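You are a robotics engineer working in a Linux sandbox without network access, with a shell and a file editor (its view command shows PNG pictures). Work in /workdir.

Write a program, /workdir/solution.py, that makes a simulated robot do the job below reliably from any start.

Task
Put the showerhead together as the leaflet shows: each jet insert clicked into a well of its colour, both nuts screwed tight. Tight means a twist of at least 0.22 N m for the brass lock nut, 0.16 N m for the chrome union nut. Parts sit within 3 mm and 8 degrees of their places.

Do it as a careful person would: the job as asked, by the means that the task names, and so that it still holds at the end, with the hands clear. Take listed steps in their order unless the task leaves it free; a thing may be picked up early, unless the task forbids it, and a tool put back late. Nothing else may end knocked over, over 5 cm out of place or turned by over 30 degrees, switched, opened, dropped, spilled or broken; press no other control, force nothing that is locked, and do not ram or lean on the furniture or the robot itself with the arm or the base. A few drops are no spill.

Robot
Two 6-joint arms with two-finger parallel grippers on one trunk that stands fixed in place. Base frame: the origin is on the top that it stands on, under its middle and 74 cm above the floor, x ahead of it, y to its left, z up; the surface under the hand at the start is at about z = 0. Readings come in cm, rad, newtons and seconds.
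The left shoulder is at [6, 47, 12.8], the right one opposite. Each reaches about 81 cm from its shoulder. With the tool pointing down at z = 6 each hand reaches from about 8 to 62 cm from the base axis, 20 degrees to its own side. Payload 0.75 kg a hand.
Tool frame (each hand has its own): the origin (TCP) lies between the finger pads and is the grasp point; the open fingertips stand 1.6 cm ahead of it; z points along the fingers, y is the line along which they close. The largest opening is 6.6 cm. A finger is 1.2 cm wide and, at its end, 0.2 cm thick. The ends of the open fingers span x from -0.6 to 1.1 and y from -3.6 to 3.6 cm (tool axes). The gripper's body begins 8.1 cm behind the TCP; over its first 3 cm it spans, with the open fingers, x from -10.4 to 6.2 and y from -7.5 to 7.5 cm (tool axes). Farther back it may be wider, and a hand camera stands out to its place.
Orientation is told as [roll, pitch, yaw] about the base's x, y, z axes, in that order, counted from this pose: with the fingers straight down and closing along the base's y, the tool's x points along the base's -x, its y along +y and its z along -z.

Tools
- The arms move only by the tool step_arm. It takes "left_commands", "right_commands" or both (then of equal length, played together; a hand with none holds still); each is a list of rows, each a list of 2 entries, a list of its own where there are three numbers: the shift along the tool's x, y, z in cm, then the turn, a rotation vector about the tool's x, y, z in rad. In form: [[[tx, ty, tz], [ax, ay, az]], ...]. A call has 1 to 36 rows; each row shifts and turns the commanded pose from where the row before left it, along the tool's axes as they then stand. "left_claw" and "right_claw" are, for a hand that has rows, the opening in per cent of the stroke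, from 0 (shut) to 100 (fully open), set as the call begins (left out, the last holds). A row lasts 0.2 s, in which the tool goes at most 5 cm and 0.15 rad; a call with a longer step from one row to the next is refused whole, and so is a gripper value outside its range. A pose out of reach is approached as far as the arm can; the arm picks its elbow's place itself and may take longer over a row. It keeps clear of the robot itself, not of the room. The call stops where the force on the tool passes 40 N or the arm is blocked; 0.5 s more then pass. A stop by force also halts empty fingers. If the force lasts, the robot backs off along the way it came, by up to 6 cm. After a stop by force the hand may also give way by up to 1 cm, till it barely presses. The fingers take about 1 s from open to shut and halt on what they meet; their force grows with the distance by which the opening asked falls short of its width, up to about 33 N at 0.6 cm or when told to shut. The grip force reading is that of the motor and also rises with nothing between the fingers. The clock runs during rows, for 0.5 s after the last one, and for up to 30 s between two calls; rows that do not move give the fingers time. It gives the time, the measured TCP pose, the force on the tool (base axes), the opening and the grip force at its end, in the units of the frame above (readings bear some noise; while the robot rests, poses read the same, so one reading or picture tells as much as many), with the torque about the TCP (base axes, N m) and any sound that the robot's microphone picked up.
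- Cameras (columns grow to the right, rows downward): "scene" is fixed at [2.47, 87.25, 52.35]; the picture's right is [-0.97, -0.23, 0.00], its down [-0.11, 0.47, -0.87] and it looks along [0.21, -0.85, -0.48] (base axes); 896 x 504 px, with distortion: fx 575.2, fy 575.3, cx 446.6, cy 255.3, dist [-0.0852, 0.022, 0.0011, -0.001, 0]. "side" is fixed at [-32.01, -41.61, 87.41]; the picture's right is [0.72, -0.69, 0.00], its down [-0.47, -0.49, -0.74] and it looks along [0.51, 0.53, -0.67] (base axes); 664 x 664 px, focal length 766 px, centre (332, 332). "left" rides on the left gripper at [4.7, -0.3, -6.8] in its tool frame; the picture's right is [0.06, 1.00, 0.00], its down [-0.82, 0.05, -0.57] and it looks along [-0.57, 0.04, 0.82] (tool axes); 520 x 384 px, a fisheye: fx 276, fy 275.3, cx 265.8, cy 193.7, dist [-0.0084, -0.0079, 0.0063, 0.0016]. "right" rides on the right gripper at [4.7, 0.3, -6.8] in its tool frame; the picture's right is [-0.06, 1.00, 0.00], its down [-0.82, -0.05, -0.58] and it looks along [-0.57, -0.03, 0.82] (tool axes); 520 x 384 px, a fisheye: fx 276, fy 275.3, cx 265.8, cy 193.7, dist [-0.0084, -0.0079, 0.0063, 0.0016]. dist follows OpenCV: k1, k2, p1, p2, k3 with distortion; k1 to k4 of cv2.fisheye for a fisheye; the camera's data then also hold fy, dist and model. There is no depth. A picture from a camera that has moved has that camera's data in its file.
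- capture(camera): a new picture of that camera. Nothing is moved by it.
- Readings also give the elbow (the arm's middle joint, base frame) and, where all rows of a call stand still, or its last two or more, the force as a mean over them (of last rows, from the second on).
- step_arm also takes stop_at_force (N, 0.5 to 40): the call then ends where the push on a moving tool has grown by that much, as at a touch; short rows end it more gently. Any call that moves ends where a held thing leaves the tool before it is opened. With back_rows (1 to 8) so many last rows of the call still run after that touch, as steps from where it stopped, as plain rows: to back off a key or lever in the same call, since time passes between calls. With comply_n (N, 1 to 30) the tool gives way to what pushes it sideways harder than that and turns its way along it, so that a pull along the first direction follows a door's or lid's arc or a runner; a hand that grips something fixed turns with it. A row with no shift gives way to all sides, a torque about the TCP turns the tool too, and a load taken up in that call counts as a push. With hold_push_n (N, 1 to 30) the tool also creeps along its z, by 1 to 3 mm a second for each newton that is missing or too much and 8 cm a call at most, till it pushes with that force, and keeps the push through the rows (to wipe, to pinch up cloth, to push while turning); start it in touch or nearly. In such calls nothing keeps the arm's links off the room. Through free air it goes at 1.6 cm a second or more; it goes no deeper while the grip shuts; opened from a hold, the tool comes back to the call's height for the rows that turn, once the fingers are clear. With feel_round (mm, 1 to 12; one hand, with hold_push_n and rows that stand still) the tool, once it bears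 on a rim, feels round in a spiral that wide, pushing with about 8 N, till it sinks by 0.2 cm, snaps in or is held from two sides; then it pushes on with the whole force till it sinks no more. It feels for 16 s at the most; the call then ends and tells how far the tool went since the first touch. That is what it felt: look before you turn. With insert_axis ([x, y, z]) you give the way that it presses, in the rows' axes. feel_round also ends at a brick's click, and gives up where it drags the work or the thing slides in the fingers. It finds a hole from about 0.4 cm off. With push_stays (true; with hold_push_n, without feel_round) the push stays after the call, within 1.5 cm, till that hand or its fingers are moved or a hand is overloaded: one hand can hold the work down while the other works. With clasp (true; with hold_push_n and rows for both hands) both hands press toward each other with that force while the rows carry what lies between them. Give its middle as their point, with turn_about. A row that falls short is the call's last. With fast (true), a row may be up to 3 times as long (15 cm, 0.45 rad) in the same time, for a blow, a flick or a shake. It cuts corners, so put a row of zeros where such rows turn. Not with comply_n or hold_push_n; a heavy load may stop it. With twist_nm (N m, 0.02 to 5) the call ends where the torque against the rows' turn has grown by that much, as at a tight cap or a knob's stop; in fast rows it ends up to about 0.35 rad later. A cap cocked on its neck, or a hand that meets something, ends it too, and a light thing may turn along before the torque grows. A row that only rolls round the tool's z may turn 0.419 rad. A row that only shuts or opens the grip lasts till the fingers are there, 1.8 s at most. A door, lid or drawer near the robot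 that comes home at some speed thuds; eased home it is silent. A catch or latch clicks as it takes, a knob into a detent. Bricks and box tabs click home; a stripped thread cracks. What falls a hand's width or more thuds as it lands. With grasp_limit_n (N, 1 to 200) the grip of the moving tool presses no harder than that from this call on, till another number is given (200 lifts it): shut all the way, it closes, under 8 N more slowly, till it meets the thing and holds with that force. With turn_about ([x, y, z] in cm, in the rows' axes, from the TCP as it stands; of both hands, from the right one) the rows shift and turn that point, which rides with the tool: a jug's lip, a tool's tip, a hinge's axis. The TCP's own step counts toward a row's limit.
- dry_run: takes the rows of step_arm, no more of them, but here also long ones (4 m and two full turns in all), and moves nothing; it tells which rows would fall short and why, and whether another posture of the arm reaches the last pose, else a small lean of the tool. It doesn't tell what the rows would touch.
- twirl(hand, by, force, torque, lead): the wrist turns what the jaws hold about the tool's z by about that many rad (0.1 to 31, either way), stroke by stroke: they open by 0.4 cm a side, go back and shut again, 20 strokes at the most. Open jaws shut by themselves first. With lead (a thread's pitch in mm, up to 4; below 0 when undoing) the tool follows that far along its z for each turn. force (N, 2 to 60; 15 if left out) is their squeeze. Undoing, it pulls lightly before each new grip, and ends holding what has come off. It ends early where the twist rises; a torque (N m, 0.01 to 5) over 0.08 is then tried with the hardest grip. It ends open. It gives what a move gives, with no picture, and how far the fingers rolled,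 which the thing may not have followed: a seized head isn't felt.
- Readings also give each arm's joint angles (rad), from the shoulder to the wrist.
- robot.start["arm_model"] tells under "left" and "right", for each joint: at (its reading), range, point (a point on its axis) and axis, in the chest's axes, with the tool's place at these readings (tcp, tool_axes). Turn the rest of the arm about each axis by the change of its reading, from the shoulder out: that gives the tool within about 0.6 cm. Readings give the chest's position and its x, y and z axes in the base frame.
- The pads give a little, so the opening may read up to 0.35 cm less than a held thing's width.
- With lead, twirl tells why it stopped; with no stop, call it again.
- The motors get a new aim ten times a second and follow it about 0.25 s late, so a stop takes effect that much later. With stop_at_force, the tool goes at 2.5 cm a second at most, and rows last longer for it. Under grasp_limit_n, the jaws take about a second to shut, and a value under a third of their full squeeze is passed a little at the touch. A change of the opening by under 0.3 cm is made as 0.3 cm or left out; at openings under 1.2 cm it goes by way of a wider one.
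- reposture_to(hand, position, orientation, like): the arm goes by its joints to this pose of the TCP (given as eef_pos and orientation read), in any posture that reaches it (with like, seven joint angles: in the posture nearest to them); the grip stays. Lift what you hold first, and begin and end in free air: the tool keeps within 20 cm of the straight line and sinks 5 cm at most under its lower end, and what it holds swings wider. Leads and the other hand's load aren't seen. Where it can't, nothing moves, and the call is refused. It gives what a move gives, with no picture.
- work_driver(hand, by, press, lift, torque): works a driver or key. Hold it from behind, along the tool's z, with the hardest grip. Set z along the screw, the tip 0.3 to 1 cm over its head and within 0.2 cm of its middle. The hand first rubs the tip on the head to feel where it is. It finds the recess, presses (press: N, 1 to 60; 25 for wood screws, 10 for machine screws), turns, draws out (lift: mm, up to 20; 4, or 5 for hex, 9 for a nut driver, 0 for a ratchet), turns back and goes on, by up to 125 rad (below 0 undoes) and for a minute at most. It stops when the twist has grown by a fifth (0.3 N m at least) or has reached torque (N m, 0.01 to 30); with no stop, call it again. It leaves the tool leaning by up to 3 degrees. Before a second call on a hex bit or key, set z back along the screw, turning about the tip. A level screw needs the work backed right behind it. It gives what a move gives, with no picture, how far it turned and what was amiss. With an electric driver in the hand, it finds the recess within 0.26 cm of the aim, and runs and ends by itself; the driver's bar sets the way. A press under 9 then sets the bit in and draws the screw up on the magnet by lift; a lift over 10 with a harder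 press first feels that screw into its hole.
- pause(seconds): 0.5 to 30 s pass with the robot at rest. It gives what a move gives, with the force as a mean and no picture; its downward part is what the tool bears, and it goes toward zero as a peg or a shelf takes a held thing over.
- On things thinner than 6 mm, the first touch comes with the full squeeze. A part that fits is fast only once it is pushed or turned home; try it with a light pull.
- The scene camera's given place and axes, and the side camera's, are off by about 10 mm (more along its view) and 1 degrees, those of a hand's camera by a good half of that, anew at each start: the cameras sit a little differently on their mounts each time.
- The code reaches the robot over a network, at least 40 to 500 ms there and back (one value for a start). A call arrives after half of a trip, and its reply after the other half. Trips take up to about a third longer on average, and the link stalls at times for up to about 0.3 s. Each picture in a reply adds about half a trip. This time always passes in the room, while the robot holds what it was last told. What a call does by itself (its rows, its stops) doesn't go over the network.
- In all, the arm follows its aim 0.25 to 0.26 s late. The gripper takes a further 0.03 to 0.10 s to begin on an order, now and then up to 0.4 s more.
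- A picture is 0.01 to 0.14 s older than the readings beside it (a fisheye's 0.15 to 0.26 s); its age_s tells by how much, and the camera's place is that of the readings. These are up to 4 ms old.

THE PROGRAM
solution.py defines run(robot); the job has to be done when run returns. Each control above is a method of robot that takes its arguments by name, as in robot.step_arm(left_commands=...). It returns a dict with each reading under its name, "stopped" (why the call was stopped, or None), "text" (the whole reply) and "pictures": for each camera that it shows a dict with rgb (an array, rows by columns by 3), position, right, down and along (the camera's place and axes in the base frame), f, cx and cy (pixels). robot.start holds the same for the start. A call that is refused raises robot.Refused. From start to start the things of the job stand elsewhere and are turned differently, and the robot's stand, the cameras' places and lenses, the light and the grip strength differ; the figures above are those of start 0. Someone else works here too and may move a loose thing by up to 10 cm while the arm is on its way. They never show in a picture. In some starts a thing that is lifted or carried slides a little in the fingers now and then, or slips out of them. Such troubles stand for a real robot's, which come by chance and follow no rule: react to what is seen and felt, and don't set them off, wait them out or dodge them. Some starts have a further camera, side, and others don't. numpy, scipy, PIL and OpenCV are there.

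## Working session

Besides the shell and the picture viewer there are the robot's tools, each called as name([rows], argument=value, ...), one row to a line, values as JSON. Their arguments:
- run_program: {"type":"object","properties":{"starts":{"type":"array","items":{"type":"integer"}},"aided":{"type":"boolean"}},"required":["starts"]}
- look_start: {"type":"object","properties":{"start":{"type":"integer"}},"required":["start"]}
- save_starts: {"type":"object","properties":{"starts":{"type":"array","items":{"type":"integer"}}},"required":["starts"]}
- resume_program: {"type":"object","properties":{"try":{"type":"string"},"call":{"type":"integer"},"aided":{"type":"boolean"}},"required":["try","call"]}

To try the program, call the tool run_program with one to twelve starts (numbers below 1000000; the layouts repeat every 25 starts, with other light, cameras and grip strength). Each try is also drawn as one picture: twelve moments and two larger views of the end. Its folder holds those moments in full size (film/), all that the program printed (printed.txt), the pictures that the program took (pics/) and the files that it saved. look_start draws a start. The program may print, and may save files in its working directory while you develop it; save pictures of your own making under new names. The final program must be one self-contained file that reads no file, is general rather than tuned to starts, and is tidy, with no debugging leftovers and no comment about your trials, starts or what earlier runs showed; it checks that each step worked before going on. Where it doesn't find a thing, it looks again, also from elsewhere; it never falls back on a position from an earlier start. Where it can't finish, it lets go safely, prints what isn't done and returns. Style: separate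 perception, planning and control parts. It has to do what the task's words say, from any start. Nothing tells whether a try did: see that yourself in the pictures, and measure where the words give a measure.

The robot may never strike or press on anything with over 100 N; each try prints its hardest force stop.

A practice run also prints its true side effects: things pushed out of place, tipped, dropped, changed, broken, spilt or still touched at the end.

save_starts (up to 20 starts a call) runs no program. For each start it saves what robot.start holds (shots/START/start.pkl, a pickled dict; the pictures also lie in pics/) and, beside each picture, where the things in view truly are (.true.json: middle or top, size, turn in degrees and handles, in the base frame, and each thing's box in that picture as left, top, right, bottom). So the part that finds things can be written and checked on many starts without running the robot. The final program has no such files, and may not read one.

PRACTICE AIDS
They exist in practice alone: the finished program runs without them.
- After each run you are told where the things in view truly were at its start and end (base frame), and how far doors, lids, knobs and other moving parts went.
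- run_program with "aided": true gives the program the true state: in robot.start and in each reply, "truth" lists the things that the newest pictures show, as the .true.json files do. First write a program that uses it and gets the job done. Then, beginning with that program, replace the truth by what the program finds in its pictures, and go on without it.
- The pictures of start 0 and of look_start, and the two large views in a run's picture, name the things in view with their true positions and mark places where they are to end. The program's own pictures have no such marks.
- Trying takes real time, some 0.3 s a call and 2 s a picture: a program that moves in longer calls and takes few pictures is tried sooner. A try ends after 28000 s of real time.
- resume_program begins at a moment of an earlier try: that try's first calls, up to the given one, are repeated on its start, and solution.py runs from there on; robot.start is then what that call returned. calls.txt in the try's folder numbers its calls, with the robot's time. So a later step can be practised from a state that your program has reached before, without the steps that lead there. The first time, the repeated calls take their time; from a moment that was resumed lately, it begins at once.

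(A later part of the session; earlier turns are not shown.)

View /workdir/runs/024_start1/film.png

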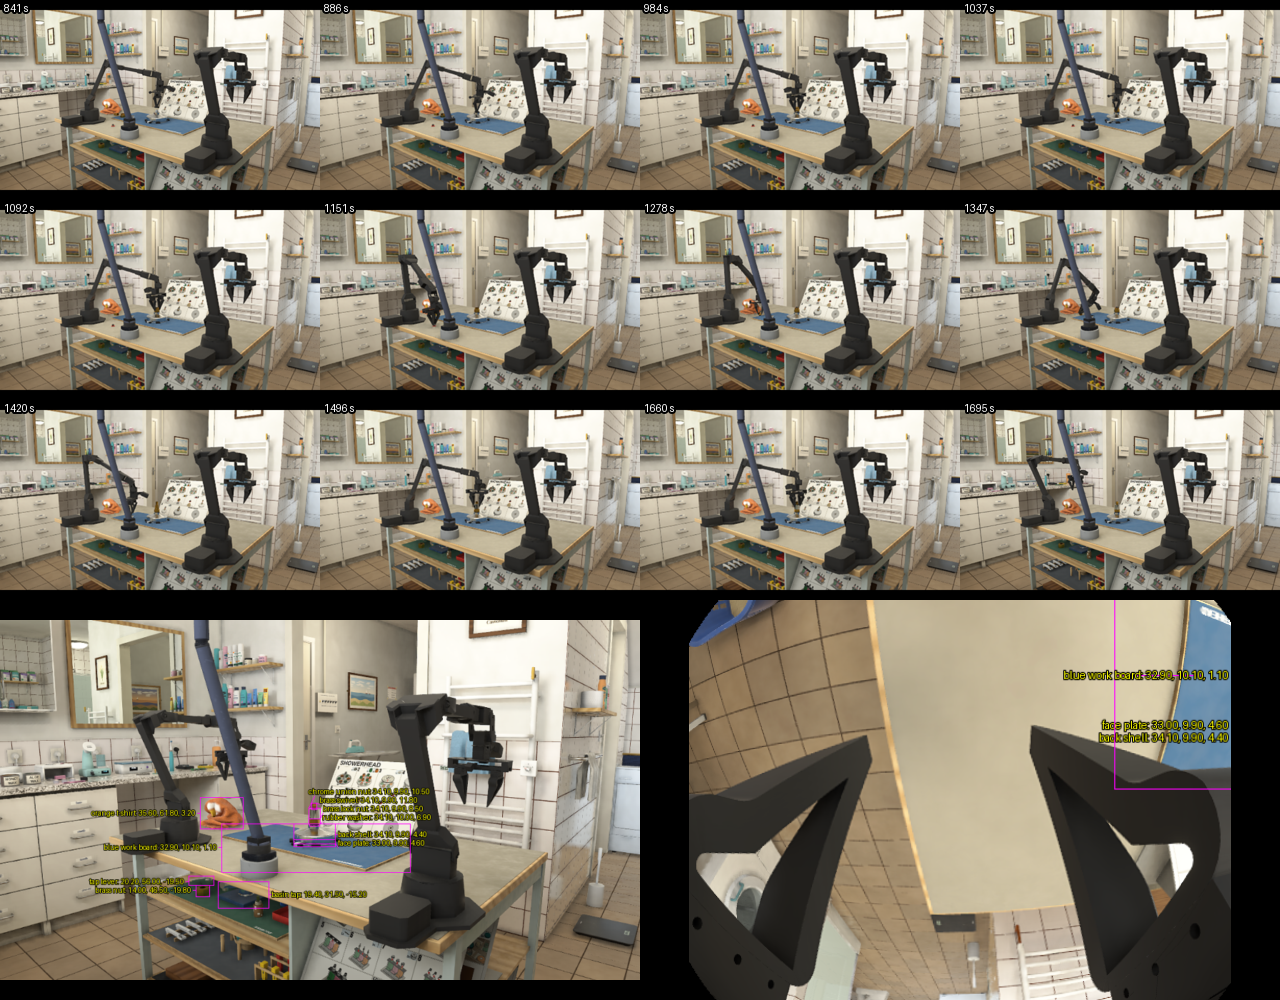

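```bash
cd /workdir && cat src/45_parts.py src/47_stack.py
```

```text
# =============================================================================
# Perception: finding the loose parts
# =============================================================================

# A sighting from no farther than this tells surely how a part lies.
NEAR = 19.0
Part = namedtuple("Part", "shape pose level score distance", defaults=(0.0, 1.0, 0.0))


def tilt_of(pose):
    return angle_between(pose[:3, 2], UP)


def likeness(view, shape, pose):
    """How well the picture's colours agree with the part at this pose, and how much of it is in view; 0 to 1 each."""
    middle, local = shape.middle(pose), inverse(pose)
    span = np.linspace(-1, 1, 36) * (np.hypot(shape.radius, shape.height / 2) + 0.3)
    points = middle + np.stack(np.meshgrid(span, span), -1) @ turn_onto(UP, middle - view.eye)[:, :2].T
    eye = apply(local, view.eye)
    paints = shape.paints[shape.cast(eye, unit(apply(local, points) - eye).reshape(-1, 3))[0]].reshape(36, 36)
    seen = view.shows(points) & (cv2.dilate((paints != "").astype(np.uint8), np.ones((5, 5))) > 0)
    in_view = np.mean(seen[paints != ""])
    body, dark, rest = seen & (paints == shape.colour), seen & (paints == "dark"), seen & (paints != "dark")
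    if body.sum() < 15 or rest.sum() < 15:
        return 0.0, in_view
    pixels = view.project(points)
    hue, saturation, value = (view.sample(image, pixels) for image in (view.hue, view.saturation, view.value))
    if shape.colour not in COLOURS:
        darkness = np.percentile(value[dark], 30) / np.median(value[rest]) if dark.sum() > 5 else float("dark" in shape.paints)
        vivid = np.mean((saturation[body] > 0.55) & (value[body] > 0.25) & (hue[body] < 170))
        return float(np.clip(2.2 - 2.5 * darkness, 0, 1) * np.clip(1.5 - 2 * vivid, 0, 1)), in_view
    low, high, least = COLOURS[shape.colour]
    contrast = view.sample(view.rgb, pixels) @ CONTRAST[shape.colour]
    strong = np.maximum((contrast / max(np.percentile(contrast[body], 75), 10.0) - 0.45) / 0.3,
                        (saturation / max(np.percentile(saturation[body], 75), 1.2 * least) - 0.6) / 0.25)
    painted = np.clip(strong, 0, 1) * (hue > low - 4) * (hue < high + 4) * (saturation > 0.7 * least)
    blur = np.linalg.norm(middle - view.eye) / view.focal[0] / (span[1] - span[0])
    misses = cv2.GaussianBlur((paints == shape.colour).astype(float), (0, 0), blur) - painted
    misses = cv2.GaussianBlur(misses * seen, (0, 0), 1.0)
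    return float(np.clip(1.1 - 1.5 * (misses ** 2).sum() / body.sum(), 0, 1.1) / 1.1), in_view


def slide(view, shape, pose, span):
    """Slides the part's outline over the picture, level and by up to span; gives the best edge match and its pose."""
    outline = shape.outline(view, pose)
    if len(outline.points) < 12:
        return 0.0, pose
    outline = Outline(*(column[::len(column) // 120 + 1] for column in outline))
    pixels, normals = view.normals(outline)
    middle = shape.middle(pose)
    steps = np.linspace(-span, span, 15)
    shifts = np.stack(np.meshgrid(steps, steps, [0.0]), -1).reshape(-1, 3)
    moved = pixels + (view.project(middle + shifts) - view.project(middle))[:, None]
    width = max(1.0, 0.6 * (steps[1] - steps[0]) * view.focal[0] / np.linalg.norm(middle - view.eye))
    fall = view.sample(view.rgb, moved - width * normals) - view.sample(view.rgb, moved + width * normals)
    strength = np.where(outline.contrasts.any(1), np.einsum("snc,nc->sn", fall, outline.contrasts),
                        0.35 * np.sqrt(np.einsum("snc,snc->sn", fall, fall)))
    scores = np.tanh(strength / 12).mean(1)
    return scores.max(), shifted(pose, shifts[scores.argmax()])


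def fit_resting(view, shape, pose, level, reaches=(5, 3, 3, 2)):
    """Fits a part that rests on a level; one that stands or lies flat keeps to that."""
    tilt = min(shape.tilts, key=lambda tilt: abs(tilt - tilt_of(pose)))
    leans = 0 < tilt < 60

    def doubts(pose):
        keeps = pose[:2, 2] / 0.01 if tilt in (0, 180) else [np.radians(tilt_of(pose) - tilt) / (0.3 if leans else 0.04)]
        return np.r_[(shape.lowest(pose) - level) / 0.15, keeps]

    fit = align([view], shape.outline, pose, reaches, doubts)
    agreement, in_view = likeness(view, shape, fit.pose)
    score = np.sqrt(fit.share) * agreement if shape.colour in COLOURS else fit.share * agreement
    score *= min(1.0, fit.matched / 40) * min(1.0, in_view / (0.75 if shape.radius < 3 else 0.45))
    return Part(shape, fit.pose, level, score * (1.0 if tilt == 0 else 0.95), float(np.linalg.norm(shape.middle(fit.pose) - view.eye)))


def refit(view, part):
    """A known part, fitted anew near where it was."""
    pose = slide(view, part.shape, part.pose, 0.8)[1]
    return fit_resting(view, part.shape, pose, part.level)


def fit_held(view, shape, hold):
    """A held part's pose in the tool's frame, and how well it fits. It may have slid and turned between the pads."""
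    def fit_from(x, z, turn):
        guess = shifted(frame(FINGERTIP, rotation([0.0, turn, 0.0])) @ frame(-FINGERTIP) @ hold, [x, 0.0, z])

        def doubts(pose):
            now = inverse(view.tool) @ pose
            miss = shape.middle(now) - shape.middle(guess) * [1, 0, 1]
            return np.r_[miss / [0.2, 0.05, 0.2 if z or turn else 0.1], now[1, 2] / 0.02,
                         cross(now[:3, 2], guess[:3, 2])[1] / (0.15 if turn else 0.025)]

        fit = align([view], shape.outline, view.tool @ guess, (8, 5, 3, 2, 2), doubts)
        return inverse(view.tool) @ fit.pose, fit.share - 0.1 * any((x, z, turn))

    slips = [(0.0, 0.0, 0.0), (0.0, 0.5, 0.0), (0.0, -0.5, 0.0), (0.5, 0.0, 0.0), (-0.5, 0.0, 0.0), (0.5, 0.5, 0.0),
             (-0.5, 0.5, 0.0), *((0.0, 0.0, turn) for turn in (-0.45, -0.15, 0.15, 0.45))]
    return max(itertools.starmap(fit_from, slips), key=lambda result: result[1])


def resting_poses(view, shape, pixel, level, tilt):
    """Poses at which a part with this tilt would show at the pixel."""
    count = 1 if tilt % 180 == 0 else 6 if tilt < 60 else 12
    for yaw in np.arange(count) * 2 * np.pi / count:
        pose = frame(axes=rotation(UP * yaw) @ rotation([0.0, np.radians(tilt), 0.0]))
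        middle = shape.middle(pose)
        yield shifted(pose, view.on_level(pixel, level + middle[2] - shape.lowest(pose)) - middle)


def identify(view, shapes, pixel, levels):
    """The part that best explains what the picture shows at a pixel; or None."""
    fits = []
    for standing in (True, False):
        for shape in shapes:
            span = 0.7 if shape.colour in COLOURS else 0.9 + 0.25 * shape.radius
            guesses = [(*slide(view, shape, pose, span), level)
                       for tilt in (shape.tilts[:1] if standing else shape.tilts[1:])
                       for level in levels(shape) for pose in resting_poses(view, shape, pixel, level, tilt)]
            guesses.sort(key=lambda guess: -guess[0])
            fits += [fit_resting(view, shape, pose, level) for match, pose, level in guesses[:4] if match > 0.3]
        if any(fit.score > 0.8 for fit in fits):
            break
    return max(fits, key=lambda fit: fit.score, default=None)


class Chart:
    """What a view shows of the work area, seen from straight above."""

    PITCH = 0.25
    GRID = np.stack(np.meshgrid(np.arange(*WORK_AREA[0], PITCH), np.arange(*WORK_AREA[1], PITCH), [BOARD_TOP]), -1)[:, :, 0]

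    def __init__(self, view, kit):
        self.view, self.kit, self.points = view, kit, apply(kit.pose, self.GRID)
        self.pixels = view.project(self.points)
        sights = self.points - view.eye
        self.seen = view.shows(self.points) & (np.linalg.norm(sights, axis=-1) < 40) & (unit(sights)[..., 2] < -0.55)
        self.off_board = kit.off_board(self.points)

    def hide(self, pillars):
        """Leaves out what is taken up by these pillars or lies behind them."""
        hidden = np.zeros(self.view.value.shape, np.float32)
        for x, y, radius, top in pillars:
            heights = np.array([0.0, top / 2, top]).clip(0.0, self.view.eye[2] - 1.0)
            rings = [x, y, 0.0] + (radius + 0.25) * circle(16) + heights[:, None, None] * UP
            cv2.fillConvexPoly(hidden, cv2.convexHull(np.rint(self.view.project(rings.reshape(-1, 3))).astype(np.int32)), 1)
        self.seen &= self.view.sample(hidden, self.pixels) < 0.5

    def shows(self, point):
        """Whether the spot behind this point, as the camera sees it, is in the chart and not left out."""
        behind = self.view.on_level(self.view.project(point), self.points[0, 0, 2])
        column, row = np.rint((apply(inverse(self.kit.pose), behind)[:2] - WORK_AREA[:, 0]) / self.PITCH).astype(int)
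        return 0 <= row < self.seen.shape[0] and 0 <= column < self.seen.shape[1] and self.seen[row, column]

    def painted(self, colours):
        mask = np.any([self.view.mask(colour) for colour in colours], axis=0)
        return self.seen & (self.view.sample(mask.astype(np.float32), self.pixels) > 0.5)

    def strange(self):
        """Where the picture looks unlike the board or the table that would be there, shadows apart."""
        shades = np.log(self.view.sample(self.view.rgb, self.pixels) + 12)
        strange = np.zeros(self.seen.shape, bool)
        for ground, usual in ((self.off_board < -0.6, self.painted(["blue"])), (self.off_board > 0.8, self.seen)):
            usual = ground & usual
            change = shades - (np.median(shades[usual], axis=0) if usual.sum() > 100 else 0.0)
            light = change.mean(-1)
            strange |= ground & ((np.ptp(change, axis=-1) > 0.3) | (light < -0.6) | (light > 0.3))
        coloured = self.painted(["green", "orange", "red", "brass"]).astype(np.uint8)
        return strange & self.seen & (cv2.dilate(coloured, np.ones((7, 7))) == 0)

    def blobs(self, mask, radius, least):
        """Pixels at the middles of patches of about this radius that stand alone, the clearest first."""
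        reach = int((1.3 * radius + 2.0) / self.PITCH)
        distance = self.PITCH * np.hypot(*np.meshgrid(*[np.arange(-reach, reach + 1)] * 2))
        inside = np.clip(1.3 - distance / radius, 0, 1)
        around = np.abs(distance - (reach - 1.5) * self.PITCH) < 0.4
        answer = cv2.filter2D(mask.astype(np.float32), -1, (inside / inside.sum() - around / around.sum()).astype(np.float32))
        peaks = (answer > least) & (answer == cv2.dilate(answer, np.ones((9, 9))))
        return self.pixels[peaks][np.argsort(-answer[peaks])][:8]


class World:
    """What is known of the table: the kit, the loose parts, the mounted ones, and how often each spot was seen."""

    FOUND = 0.55

    def __init__(self, shoulders):
        self.fixed = np.array([*ROBOT_PILLARS, *((x, y, *size) for x, y, _ in shoulders for size in ARM_BASE)])
        self.kit, self.loose, self.mounted = None, [], []
        self.looks = np.zeros(Chart.GRID.shape[:2])

    def pillars(self, parts=None):
        """Pillars (x, y, radius, top) round the robot, the kit with what is mounted on it, and the loose parts."""
        parts = self.mounted + (self.loose if parts is None else parts)
        return np.vstack([self.fixed] + ([] if self.kit is None else [self.kit.pillars()])
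                         + [part.shape.pillars(part.pose) for part in parts])

    def found(self, shape):
        return sorted((part for part in self.loose if part.shape is shape and part.score > self.FOUND),
                      key=lambda part: -part.score)

    def left_to_mount(self, shape):
        return PARTS_LIST.count(shape) - sum(part.shape is shape for part in self.mounted)

    def to_mount(self):
        return [shape for shape in dict.fromkeys(PARTS_LIST) if self.left_to_mount(shape)]

    def missing(self):
        return [shape for shape in PARTS_LIST if len(self.found(shape)) < self.left_to_mount(shape)]

    def forget(self, part):
        self.loose = [other for other in self.loose if other is not part]

    def replace(self, part, other):
        self.forget(part)
        self.loose.append(other)

    def rivals(self, part):
        """The loose parts that are taken to be where this one is."""
        middle = part.shape.middle(part.pose)
        return [other for other in self.loose
                if flat_distance(other.shape.middle(other.pose), middle) < 0.7 * (other.shape.radius + part.shape.radius)]

    def clear(self, part):
        for other in self.rivals(part):
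            self.forget(other)

    def levels(self, view, pixel, shape):
        """The heights of what a part that shows at this pixel may rest on."""
        levels = {float(self.kit.ground(view.on_level(pixel, 1.5), margin)) for margin in (-1.5, 1.5)}
        if shape is WASHER and flat_distance(view.on_level(pixel, PEG_TOP), self.kit.peg()) < 3.0:
            levels.add(self.kit.place[2] + PEG_TOP)
        return levels

    def recognise(self, view, shapes, pixel):
        shapes = [shape for shape in shapes if self.left_to_mount(shape)]
        return identify(view, shapes, pixel, lambda shape: self.levels(view, pixel, shape))

    def inspect(self, view, part):
        """The part as a near view shows it; None, and it is forgotten, where it is not there."""
        pixel = view.project(part.shape.middle(part.pose))
        again = refit(view, part)
        if again.score < 0.8 or tilt_of(again.pose) > 3.0:
            again = max(filter(None, [again, self.recognise(view, [part.shape], pixel)]), key=lambda fit: fit.score)
        self.forget(part)
        if again.score < 0.45:
            self.look_again(part.pose[:3, 3])
            return None
        self.clear(again)
        self.loose.append(again._replace(score=max(again.score, self.FOUND + 0.01)))
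        return self.loose[-1]

    def around(self, point, radius):
        return np.linalg.norm(apply(self.kit.pose, Chart.GRID) - point, axis=-1) < radius

    def count_look(self, spot):
        """Counts the ground round a spot as half seen, whether or not a view can show it."""
        self.looks = self.looks + 0.5 * self.around(spot, 15.0)

    def look_again(self, near):
        """Counts the ground round a point as unseen, and all else as seen once."""
        self.looks = np.where(self.around(near, 13.0), 0.0, 1.0)

    def note(self, part):
        """Takes up a sighting in place of worse ones of the same spot; tells whether it was taken up."""
        if part.score < self.FOUND or any(worth(other) > worth(part) for other in self.rivals(part)):
            return False
        self.clear(part)
        self.loose.append(part)
        return True

    def update(self, view):
        """Checks the known parts against a view, and takes up what else it shows."""
        chart = Chart(view, self.kit)
        self.looks = self.looks + chart.seen
        chart.hide(self.pillars([]))
        for part in list(self.loose):
            if not chart.shows(part.shape.middle(part.pose)):
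                continue
            again = refit(view, part)
            if again.score < 0.3 and likeness(view, part.shape, part.pose)[1] > 0.9:
                self.forget(part)
                self.loose += [part._replace(score=part.score / 2)] * bool(part.score > self.FOUND)
            self.note(again)
            if again.score > min(0.8, part.score - 0.1):
                chart.hide(part.shape.pillars(again.pose))
        for shapes, colours, radius, least in SEARCHES:
            for pixel in chart.blobs(chart.painted(colours) if colours else chart.strange(), radius, least):
                part = self.recognise(view, shapes, pixel) if chart.shows(view.on_level(pixel, 1.0)) else None
                if part is not None and part.score > self.FOUND:
                    self.note(part)
                    chart.hide(part.shape.pillars(part.pose))


def worth(part):
    """A sighting counts the more, the better it fits and the nearer it was made."""
    return part.score - part.distance / 100


# What to look for: shapes, the colours of their patches (none: unlike the ground), and the patches' radius and fill.
SEARCHES = (([DISC, SHELL], (), 6.0, 0.3), ([INSERTS["green"]], ("green",), 1.3, 0.3),
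            ([INSERTS["orange"], LOCK_NUT, SWIVEL], ("orange", "brass"), 1.5, 0.3), ([STRAINER], ("red",), 1.2, 0.15),
            ([WASHER, UNION_NUT], (), 1.6, 0.2))
# =============================================================================
# Perception: the face plate and what is mounted on it
# =============================================================================

# Heights of a part's foot: where it first meets what guides it, where it comes to rest, and where it ends up.
Seat = namedtuple("Seat", "entry rest home")
SEATS = {**{shape: Seat(WELL_TOP, 1.55, 1.45) for shape in INSERTS.values()},
         DISC: Seat(STEM_TOP, 3.37, 3.37), SHELL: Seat(4.75, 2.0, 2.0), WASHER: Seat(STEM_TOP, 6.7, 6.7),
         LOCK_NUT: Seat(STEM_TOP, 7.5, 7.2), STRAINER: Seat(9.8, 9.3, 9.3), SWIVEL: Seat(10.7, 9.55, 9.55),
         UNION_NUT: Seat(13.95, 9.35, 8.9)}


class Stack:
    """The face plate, which has some play in its holder, and the parts on it by their places in its frame."""

    def __init__(self, kit):
        self.kit, self.pose, self.parts, self.empty_wells = kit, kit.pose, [], list(range(6))

    def free_well(self, shape):
        return next((k for k in self.empty_wells if shape is INSERTS[self.kit.colours[k]]), None)

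    def place(self, shape):
        """Where the next part of this shape is to end up, in the plate's frame."""
        well, height = self.free_well(shape), SEATS[shape].home
        return height * UP if well is None else Kit.well_layout(height)[well]

    def target(self, shape, height):
        """The pose of the next part of this shape when its foot is at this height over its place."""
        return frame(apply(self.pose, [*self.place(shape)[:2], height]))

    def add(self, shape):
        self.parts.append((shape, self.place(shape)))
        self.empty_wells = [k for k in self.empty_wells if k != self.free_well(shape)]

    @staticmethod
    def bare_outline(shape, view, pose):
        """A mounted part's outline, without what is sunk into a well or into the lock nut."""
        outline = shape.outline(view, pose)
        bare = apply(inverse(pose), outline.points)[:, 2] > (0.7 if shape in (*INSERTS.values(), SWIVEL) else -1.0)
        return Outline(*(column[bare] for column in outline))

    def outline(self, view, pose):
        """What shows best where the plate is: its wells and inserts, later its stem's top, last the lock nut."""
        shapes = [shape for shape, _ in self.parts]
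        guides = [LOCK_NUT] if LOCK_NUT in shapes else [] if DISC in shapes else INSERTS.values()
        return joined([self.bare_outline(shape, view, pose @ frame(place)) for shape, place in self.parts if shape in guides]
                      + [self.kit.wells_outline(view, pose, self.empty_wells)] * (LOCK_NUT not in shapes))

    def measure(self, views):
        """Takes up where the views show the plate; tells whether they do show it."""
        def doubts(pose):
            return difference(pose, self.kit.pose) / [0.5, 0.5, 0.05, 0.002, 0.002, 0.05]

        fit = max((align(views, self.outline, guess, (8, 5, 3, 2), doubts) for guess in (self.pose, self.kit.pose)),
                  key=lambda fit: fit.share)
        if fit.share > 0.45:
            self.pose = fit.pose
        return fit.share > 0.45

    def sight(self, views, shape, height):
        """The fit of the next part of this shape, near its place and at about this height."""
        target = self.target(shape, height)
        fits = [align(views, functools.partial(self.bare_outline, shape), shifted(target, rise * UP), (6, 4, 3, 2),
                      lambda pose: np.r_[(pose[:2, 3] - target[:2, 3]) / 0.3, pose[:2, 2] / 0.1])
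                for rise in (0.0, 0.45, -0.45, 0.9)]
        return max(fits, key=lambda fit: fit.share - 0.05 * abs(fit.pose[2, 3] - target[2, 3]))

    def seats(self, shape, pose):
        """Whether the next part of this shape is at its place when it has this pose."""
        miss = pose[:3, 3] - self.target(shape, SEATS[shape].home)[:3, 3]
        return np.hypot(*miss[:2]) < 0.5 and abs(miss[2]) < 0.3 and tilt_of(pose) < 7.0

    def sight_astray(self, views, shape):
        """The fit of the next part of this shape where it may sit crooked or too high over its place."""
        seat, fits = SEATS[shape], []
        leans = [np.zeros(3)] + [tilt * heading(k * np.pi / 3) for tilt in (0.35, 0.75) for k in range(6)]
        for lean, height in itertools.product(leans, (seat.rest + 0.3, seat.entry - 0.5, seat.entry)):
            middle = shape.middle(self.target(shape, height)) + 0.45 * cross(lean, UP)
            guess = frame(middle - rotation(lean) @ UP * shape.height / 2, rotation(lean))
            fits.append(align(views, shape.outline, guess, (8, 5, 3, 2), lambda pose: (shape.middle(pose) - middle) / 0.5))
        return max(fits, key=lambda fit: fit.share)
```

```bash
cd /workdir && cat src/50_space.py src/55_grasps.py
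```

```text
# =============================================================================
# Planning: free space, routes and viewpoints
# =============================================================================

def box_points(xs, ys, zs):
    """Points on the faces of a box."""
    grid = np.stack(np.meshgrid(*(np.linspace(*span, int(np.ptp(span) / 1.6) + 2) for span in (xs, ys, zs))), -1)
    grid = grid.reshape(-1, 3)
    return grid[((grid == grid.min(0)) | (grid == grid.max(0))).any(1)]


HAND_BODY = np.vstack([box_points(*box) for box in HAND_BOXES])


@functools.lru_cache(maxsize=32)
def hand_points(opening):
    """Points on the fingers and on the hand's body, in the tool's frame."""
    points = [HAND_BODY]
    for cuts in finger_corners(opening):
        cuts = np.concatenate([cuts, (cuts[:, :2] + cuts[:, 2:]) / 2], axis=1)
        for low, high in zip(cuts, cuts[1:]):
            points.append(np.linspace(low, high, int((low[0, 2] - high[0, 2]) / 0.6) + 1, endpoint=False).reshape(-1, 3))
    return np.vstack(points)


class Space:
    """What a hand has to keep clear of. Things count as pillars on the table: x, y, radius and top."""

    def __init__(self, world, without=None):
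        self.kit = world.kit
        self.pillars = world.pillars([part for part in world.loose if part is not without])

    def gap(self, points):
        """The least distance from these points to anything but the ground."""
        middle = points.mean(0)
        near = np.hypot(*(self.pillars[:, :2] - middle[:2]).T) < self.pillars[:, 2] + 20.0
        x, y, radius, top = self.pillars[near & (self.pillars[:, 3] > points[:, 2].min() - 3.0)].T
        low = points[points[:, 2] < top.max(initial=0.0) + 3.0]
        gap = np.maximum(np.hypot(low[:, :1] - x, low[:, 1:2] - y) - radius, low[:, 2:] - top).min(initial=3.0)
        if self.kit is None:
            return gap
        ahead, aside, height = apply(inverse(self.kit.pose), points).T
        to_leaflet = (LEAFLET_FOOT + LEAFLET_LEAN * height - ahead).min()
        to_unknown = np.maximum(WORK_AREA[1, 1] - np.abs(aside), height - CLUTTER_HEIGHT).min()
        return min(gap, to_leaflet, max(to_unknown, 0.25))

    def headroom(self, points):
        """The least height of these points over the ground."""
        return (points[:, 2] - (0.0 if self.kit is None else self.kit.ground(points, 0.2))).min()


def within_reach(model, pose):
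    """Joint readings for the pose, moved towards the shoulder as far as it takes to reach it; or None."""
    inward = heading(bearing(model.shoulder - pose[:3, 3]))
    return first(model.readings_for(shifted(pose, distance * inward)) for distance in range(25))


def raised(model, joints, height):
    """Joint readings that lead from these up to a height: straight up as far as the arm can, then inwards."""
    pose = model.tool(joints)
    rises = np.arange(height - pose[2, 3], 0.3, -0.7)
    ladder = [joints, first(model.readings_for(shifted(pose, rise * UP), joints) for rise in rises)]
    if len(rises) and model.readings_for(shifted(pose, rises[0] * UP), joints) is None:
        ladder.append(within_reach(model, shifted(pose, rises[0] * UP)))
    return [rung for rung in ladder if rung is not None]


def sweep(model, start, goal):
    """Joint readings after start up to goal, along a way that swings round the shoulder and turns as the joints would."""
    a, b = (model.tool(joints)[:3, 3] - model.shoulder for joints in (start, goal))
    count = int(max(np.linalg.norm(b - a) / 2.0, np.abs(goal - start).max() / 0.15)) + 1
    way = []
    for share in np.arange(1, count) / count:
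        joints = start + share * (goal - start)
        radius = (1 - share) * np.hypot(*a[:2]) + share * np.hypot(*b[:2])
        direction = heading((1 - share) * bearing(a) + share * bearing(b))
        position = model.shoulder + radius * direction + UP * (a[2] + share * (b[2] - a[2]))
        way.append(first([model.readings_for(frame(position, model.tool(joints)[:3, :3]), joints), joints]))
    return way + [goal]


def route(model, space, start, goal, points):
    """A clear way between two postures, if need be by way of the middle of the arm's field; or None."""
    way = direct_route(model, space, start, goal, points)
    if way is None:
        middle = np.array([27.0, 0.35 * model.shoulder[1], 18.0])
        between = within_reach(model, frame(middle, tool_axes(bearing(middle - model.shoulder))))
        legs = [direct_route(model, space, *leg, points) for leg in ((start, between), (between, goal))]
        way = None if None in legs else legs[0] + legs[1]
    return way


def direct_route(model, space, start, goal, points):
    """The lowest clear way between two postures for these points of hand and load, as joint readings; or None."""
    best, best_gap = None, 0.1
    level = max(model.tool(start)[2, 3], model.tool(goal)[2, 3])
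    for rise in (0.0, 1.5, 3.0, 5.0, 7.0, 10.0, 14.0):
        out, back = raised(model, start, level + rise), raised(model, goal, level + rise)[::-1]
        across = out[min(1, len(out) - 1):] + back[:max(1, len(back) - 1)]
        gap = np.inf
        for leg in zip(across, across[1:]):
            for joints in sweep(model, *leg):
                placed = apply(model.tool(joints), points)
                gap = min(gap, space.gap(placed), space.headroom(placed))
        if gap > best_gap + 0.1:
            best, best_gap = out[1:] + back, gap
        if best_gap > 1.4:
            break
    return best


def viewpoint(model, target, distance, turn=0.0, pitch=10.0, roll=0.0):
    """Joint readings at which the camera shows the target clear of the fingers; or None. The angles are in degrees."""
    axes = tool_axes(bearing(target - model.shoulder) + np.radians(turn), np.radians(pitch), np.radians(roll))
    sight = model.given_seat[:3, 3] + distance * np.array([-0.34, 0.0, 0.94])
    return within_reach(model, frame(target - axes @ sight, axes))


def parking_place(model):
    """Straight ahead of the shoulder and high up, out of the other arm's way."""
    return within_reach(model, frame(model.shoulder * [1, 1, 0] + [24.0, 0.0, 21.0], tool_axes(0.0)))


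def next_look(world, arms, at_work):
    """The arm and the spot to look at next: much ground near the board that is seen little, and not far to go."""
    points = apply(world.kit.pose, Chart.GRID[::4, ::4])
    need = 0.15 ** world.looks[::4, ::4] * np.where(world.kit.off_board(points) < 9.0, 1.0, 0.2)
    need = cv2.blur(need, (21, 21), borderType=cv2.BORDER_CONSTANT)
    choices = []
    for spot, gain in zip(points[7:-4:6, 7:-7:6].reshape(-1, 3), need[7:-4:6, 7:-7:6].ravel()):
        for arm in arms:
            if 17.0 < flat_distance(spot, arm.model.shoulder) < 50.0:
                way = flat_distance(spot, arm.pose[:3, 3]) + (0.0 if arm in at_work else 150.0)
                choices.append((gain / (60.0 + way), arm, spot))
    return max(choices, key=lambda choice: choice[0])[1:]
# =============================================================================
# Planning: how to take a part, and where to put it down for a better hold
# =============================================================================

# Width between the fingers; height of the fingertips over the foot in a hold from above, and of the pads in a
# slanted one (None where there is none); the most that the fingers may squeeze, in N.
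Grip = namedtuple("Grip", "width tips side force")
GRIPS = {**{shape: Grip(2.4, 0.95, 1.05, 200) for shape in INSERTS.values()},
         DISC: Grip(3.4, 0.85, None, 200), SHELL: Grip(4.05, 3.85, None, 200), WASHER: Grip(3.3, -0.05, 0.27, 200),
         LOCK_NUT: Grip(3.75, 0.55, 0.7, 200), STRAINER: Grip(1.3, 0.62, 0.1, 8), SWIVEL: Grip(1.6, 2.6, 1.3, 200),
         UNION_NUT: Grip(3.75, 1.2, 1.7, 200)}
MOST_TILT = np.radians(46)
UPRIGHT = np.radians(12)
SLANTS = np.radians([0, 20, 35, 46, 54, 62, 70, 80, 90, 105, 120, 135, 150])

# A hold is the part's pose in the tool's frame.
Load = namedtuple("Load", "shape hold")
Grasp = namedtuple("Grasp", "cost model tool hold opening hover")
Placing = namedtuple("Placing", "cost tool rest")


def hold_for(shape, slant):
    """The hold in which the part leans by slant, in the plane of the fingers, when these point straight down."""
    grip, axes = GRIPS[shape], FINGERS_DOWN @ rotation([0.0, slant, 0.0])
    if abs(slant) < 0.01:
        return frame([0.25, 0.0, FINGERTIP[2] + grip.tips], axes)
    return frame(FINGERTIP - 0.45 * UP - grip.side * axes[:, 2], axes)


def slant_of(hold):
    return float(np.arctan2(-hold[0, 2], -hold[2, 2]))


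def tool_for(hold, pose, near):
    """The tool pose that has a part in this hold at this pose, turned as nearly like near as can be."""
    axes = turn_onto(near @ hold[:3, 2], pose[:3, 2]) @ near
    return frame(pose[:3, 3] - axes @ hold[:3, 3], axes)


def fits_between(shape, opening):
    """Whether fingers that have shut to this opening can have the part between them."""
    return GRIPS[shape].width - 0.6 < opening < max(GRIPS[shape].width, min(2 * shape.radius, shape.height + 1.0)) + 0.5


def moved(part, seen):
    """Whether a part is seen too far from where it was taken to be for a plan to hold."""
    return (flat_distance(part.shape.middle(part.pose), part.shape.middle(seen.pose)) > 0.8
            or angle_between(part.pose[:3, 2], seen.pose[:3, 2]) > 12.0)


def mounting_yaw(model, stack, shape):
    """An insert is held with the fingers passing on both sides of the stem, any other part with the wrist untwisted."""
    target = stack.target(shape, 0.0)[:3, 3]
    outward, radial = bearing(target - model.shoulder), target - stack.pose[:3, 3]
    return outward + (0.0 if np.linalg.norm(radial) < 1.0 else wrapped(2 * (bearing(radial) - outward)) / 2)


def descent(seat):
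    """The heights by which a part is lowered onto its place: close together where it may meet something."""
    between = np.arange(seat.entry - 1.0, seat.rest + 0.5, -0.7)
    return sorted({seat.entry - 0.05, seat.entry - 0.3, *between, *(seat.rest + np.array([0.1, -0.1, -0.3]))}, reverse=True)


def lowered(tool, load, level):
    """The tool pose at the height where its load meets a level, or else its fingertips nearly do."""
    tips = apply(tool, hand_points(round(2 * load.shape.radius, 1)))[:, 2].min()
    return shifted(tool, (level - min(load.shape.lowest(tool @ load.hold), tips - 0.25)) * UP)


def backed_off(tool, distance):
    return shifted(tool, -distance * tool[:3, 2])


def wrapped(angle):
    return (angle + np.pi) % (2 * np.pi) - np.pi


def strain(model, space, tools, opening):
    """What speaks against an open hand passing through these poses: tight gaps and a twisted wrist; or infinity."""
    postures = [model.readings_for(tools[0])]
    postures.append(None if postures[0] is None else model.readings_for(tools[-1], postures[0]))
    if postures[1] is None or space.headroom(apply(tools[0], hand_points(opening))) < 0.12:
        return np.inf
    gap = min(space.headroom(apply(tools[0], HAND_BODY)), *(space.gap(apply(tool, hand_points(opening))) for tool in tools))
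    return np.inf if gap < 0.2 else 8 * max(0.0, 1 - gap) ** 2 + 0.1 * abs(postures[0][5])


def cheapest(choices, work_out):
    """The cheapest result of work_out(*choice), where each choice begins with a bound under its result's cost."""
    best = None
    for choice in sorted(choices, key=lambda choice: choice[0]):
        if best is not None and choice[0] > 0.93 * best.cost - 0.05:
            break
        result = work_out(*choice)
        if result is not None and result.cost < (np.inf if best is None else best.cost):
            best = result
    return best


class Planner:
    """Plans the handling of one part. The builder, who mounts the parts, has to get it in a hold from above."""

    def __init__(self, world, builder, part):
        self.space, self.builder, self.shape = Space(world, part), builder, part.shape
        self.spots = self.free_spots(part.pose[:3, 3])
        self.placing_costs = {}

    def free_spots(self, near):
        """Level spots with room round them that the builder reaches, and the cost of each."""
        kit, radius = self.space.kit, self.shape.radius
        local = np.stack(np.meshgrid(*(np.arange(*span, 1.0) for span in WORK_AREA), [0.0]), -1).reshape(-1, 3)
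        spots = apply(kit.pose, local)
        spots[:, 2] = kit.ground(spots)
        x, y, size, _ = self.space.pillars.T
        room = (np.hypot(spots[:, :1] - x, spots[:, 1:2] - y) - size).min(1) - radius
        room = np.minimum(room, np.minimum(local[:, :2] - WORK_AREA[:, 0], WORK_AREA[:, 1] - local[:, :2]).min(1) - radius)
        edge, reach = kit.off_board(spots), np.hypot(*(spots - self.builder.shoulder)[:, :2].T)
        level = (edge > radius + 1.5) | (edge < -2.8)
        costs = (0.02 * np.linalg.norm(spots - near, axis=1) + 0.15 * np.maximum(0, reach - 48)
                 + 0.25 * np.maximum(0, 5.0 - room) + 0.2 * np.maximum(0, 19 - np.hypot(*spots[:, :2].T)))
        good = level & (room > 1.0) & (reach > 24) & (reach < 55)
        return spots[good], costs[good]

    def grasp(self, models, pose, failed=(), may_lay=True):
        """The best way for one of the arms to take the part at this pose; or None. Failed tool poses are shunned."""
        axis, choices = pose[:3, 2], []
        slants = [0.0] if GRIPS[self.shape].side is None else np.r_[SLANTS, -SLANTS[1:]]
        for model in models:
            outward = bearing(pose[:3, 3] - model.shoulder)
            if flat_distance(pose[:3, 3], model.shoulder) > WRIST_REACH + 2.0:
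                continue
            for yaw in (bearing(axis) if tilt_of(pose) > 4 else outward) + np.radians(np.arange(0, 360, 15)):
                lean, sideways = np.arctan2(axis @ heading(yaw), axis[2]), np.arcsin(0.9999 * axis @ heading(yaw + np.pi / 2))
                for slant in slants:
                    tilt = np.hypot(wrapped(lean - slant), sideways)
                    if tilt < MOST_TILT and (slant == 0 or (abs(slant) > 0.2 and abs(sideways) < 0.1)):
                        cost = (1.2 * (tilt / MOST_TILT) ** 2 + sideways ** 2
                                + (3.0 if slant else 0.0 if model is self.builder else 2.0))
                        choices.append((cost + 0.1 * abs(wrapped(yaw - outward)), cost, model, yaw, lean, slant))

        def work_out(_, cost, model, yaw, lean, slant):
            if self.placing_costs.get((model, slant, may_lay)) == np.inf:
                return None
            opening = (GRIPS[self.shape].width if slant == 0 else 2 * self.shape.radius) + 1.6
            for shallower in (0.0, 0.1, 0.2, 0.35):
                hold = shifted(hold_for(self.shape, slant), shallower * UP)
                tool = tool_for(hold, pose, tool_axes(yaw, lean - slant))
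                if self.space.headroom(apply(tool, hand_points(opening))) > 0.15:
                    break
            hover = FINGERTIP[2] + 1.3 - min(0.6, apply(hold, self.shape.surface)[:, 2].min())
            cost += shallower + strain(model, self.space, [backed_off(tool, hover * k / 2) for k in range(3)], opening)
            cost += sum(2.0 for other in failed if np.linalg.norm(difference(tool, other) / ([3.0] * 3 + [0.6] * 3)) < 1)
            if cost < np.inf and (slant != 0 or model is not self.builder):
                cost += self.placing_cost(model, slant, may_lay)
            return Grasp(cost, model, tool, hold, opening, hover)

        return cheapest(choices, work_out)

    def placing_cost(self, model, slant, may_lay):
        if (model, slant, may_lay) not in self.placing_costs:
            placing = self.placing(model, hold_for(self.shape, slant), may_lay)
            self.placing_costs[model, slant, may_lay] = np.inf if placing is None else placing.cost
        return self.placing_costs[model, slant, may_lay]

    def placing(self, model, hold, may_lay=True):
        """The best way to let go of the held part so that it stands, or else lies ready to be stood up; or None.

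        A part that is let go leaning by well under its tipping angle falls onto its foot.
        """
        slant = slant_of(hold)
        tipping = np.arctan2(self.shape.foot_radius, self.shape.height / 2)
        placing = self.placing_at_rest(model, hold, 0.0, 0.58 * tipping)
        lying = [np.copysign(np.radians(tilt), slant) for tilt in self.shape.tilts if 60 < tilt < 150]
        if placing is None and may_lay and lying:
            return self.placing_at_rest(model, hold, lying[0], np.radians(15))
        return placing

    def any_placing(self, model, hold):
        """A way to let go of the held part with the fingers straight down, however it comes to rest; or None."""
        return self.placing_at_rest(model, hold, slant_of(hold), 1.0, for_good=True)

    def placing_at_rest(self, model, hold, rest, give, for_good=False):
        turn, (spots, costs) = rest - slant_of(hold), self.spots
        misses = {np.clip(0.8 * turn, -share * give, share * give) * (abs(turn) > 0.15) for share in (0.5, 1.0)}
        within = np.hypot(*(spots - model.shoulder)[:, :2].T) < 55
        choices = []
        for index in spread_out(spots[within], costs[within], 10):
            spot, cost = spots[within][index], costs[within][index] + (3.0 if rest else 0.0)
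            for yaw in np.radians(np.arange(-150, 151, 30)):
                choices += [(cost + 1.2 * ((turn - miss) / MOST_TILT) ** 2 + 0.5 * (miss / give) ** 2 + 0.1 * abs(yaw),
                             spot, bearing(spot - model.shoulder) + yaw, turn - miss)
                            for miss in misses if abs(turn - miss) < MOST_TILT]

        def work_out(cost, spot, yaw, pitch):
            tool = frame(axes=tool_axes(yaw, pitch))
            tool = shifted(tool, spot - self.shape.middle(tool @ hold) * [1, 1, 0])
            tool = lowered(tool, Load(self.shape, hold), spot[2])
            at_rest = frame(axes=rotation(UP * yaw) @ rotation([0.0, rest, 0.0]))
            at_rest = shifted(at_rest, spot - self.shape.middle(at_rest) * [1, 1, 0] - self.shape.lowest(at_rest) * UP)
            opening = min(2 * self.shape.radius, GRIPS[self.shape].width + 0.8) + 1.6
            cost += strain(model, self.space, [tool, shifted(tool, 3.0 * UP)], opening)
            if cost < np.inf and rest and not for_good:
                across = abs(np.sin(yaw - bearing(spot - self.builder.shoulder))) > 0.8
                onward = self.grasp([self.builder], at_rest, may_lay=False) if across else None
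                cost += np.inf if onward is None else max(0.0, onward.cost - 5.0)
            return Placing(cost, tool, at_rest)

        return cheapest(choices, work_out)


def spread_out(spots, costs, count):
    """The indices of the cheapest spots that lie well apart."""
    chosen = []
    for index in np.argsort(costs):
        if len(chosen) < count and all(flat_distance(spots[index], spots[other]) > 4.0 for other in chosen):
            chosen.append(index)
    return chosen
```

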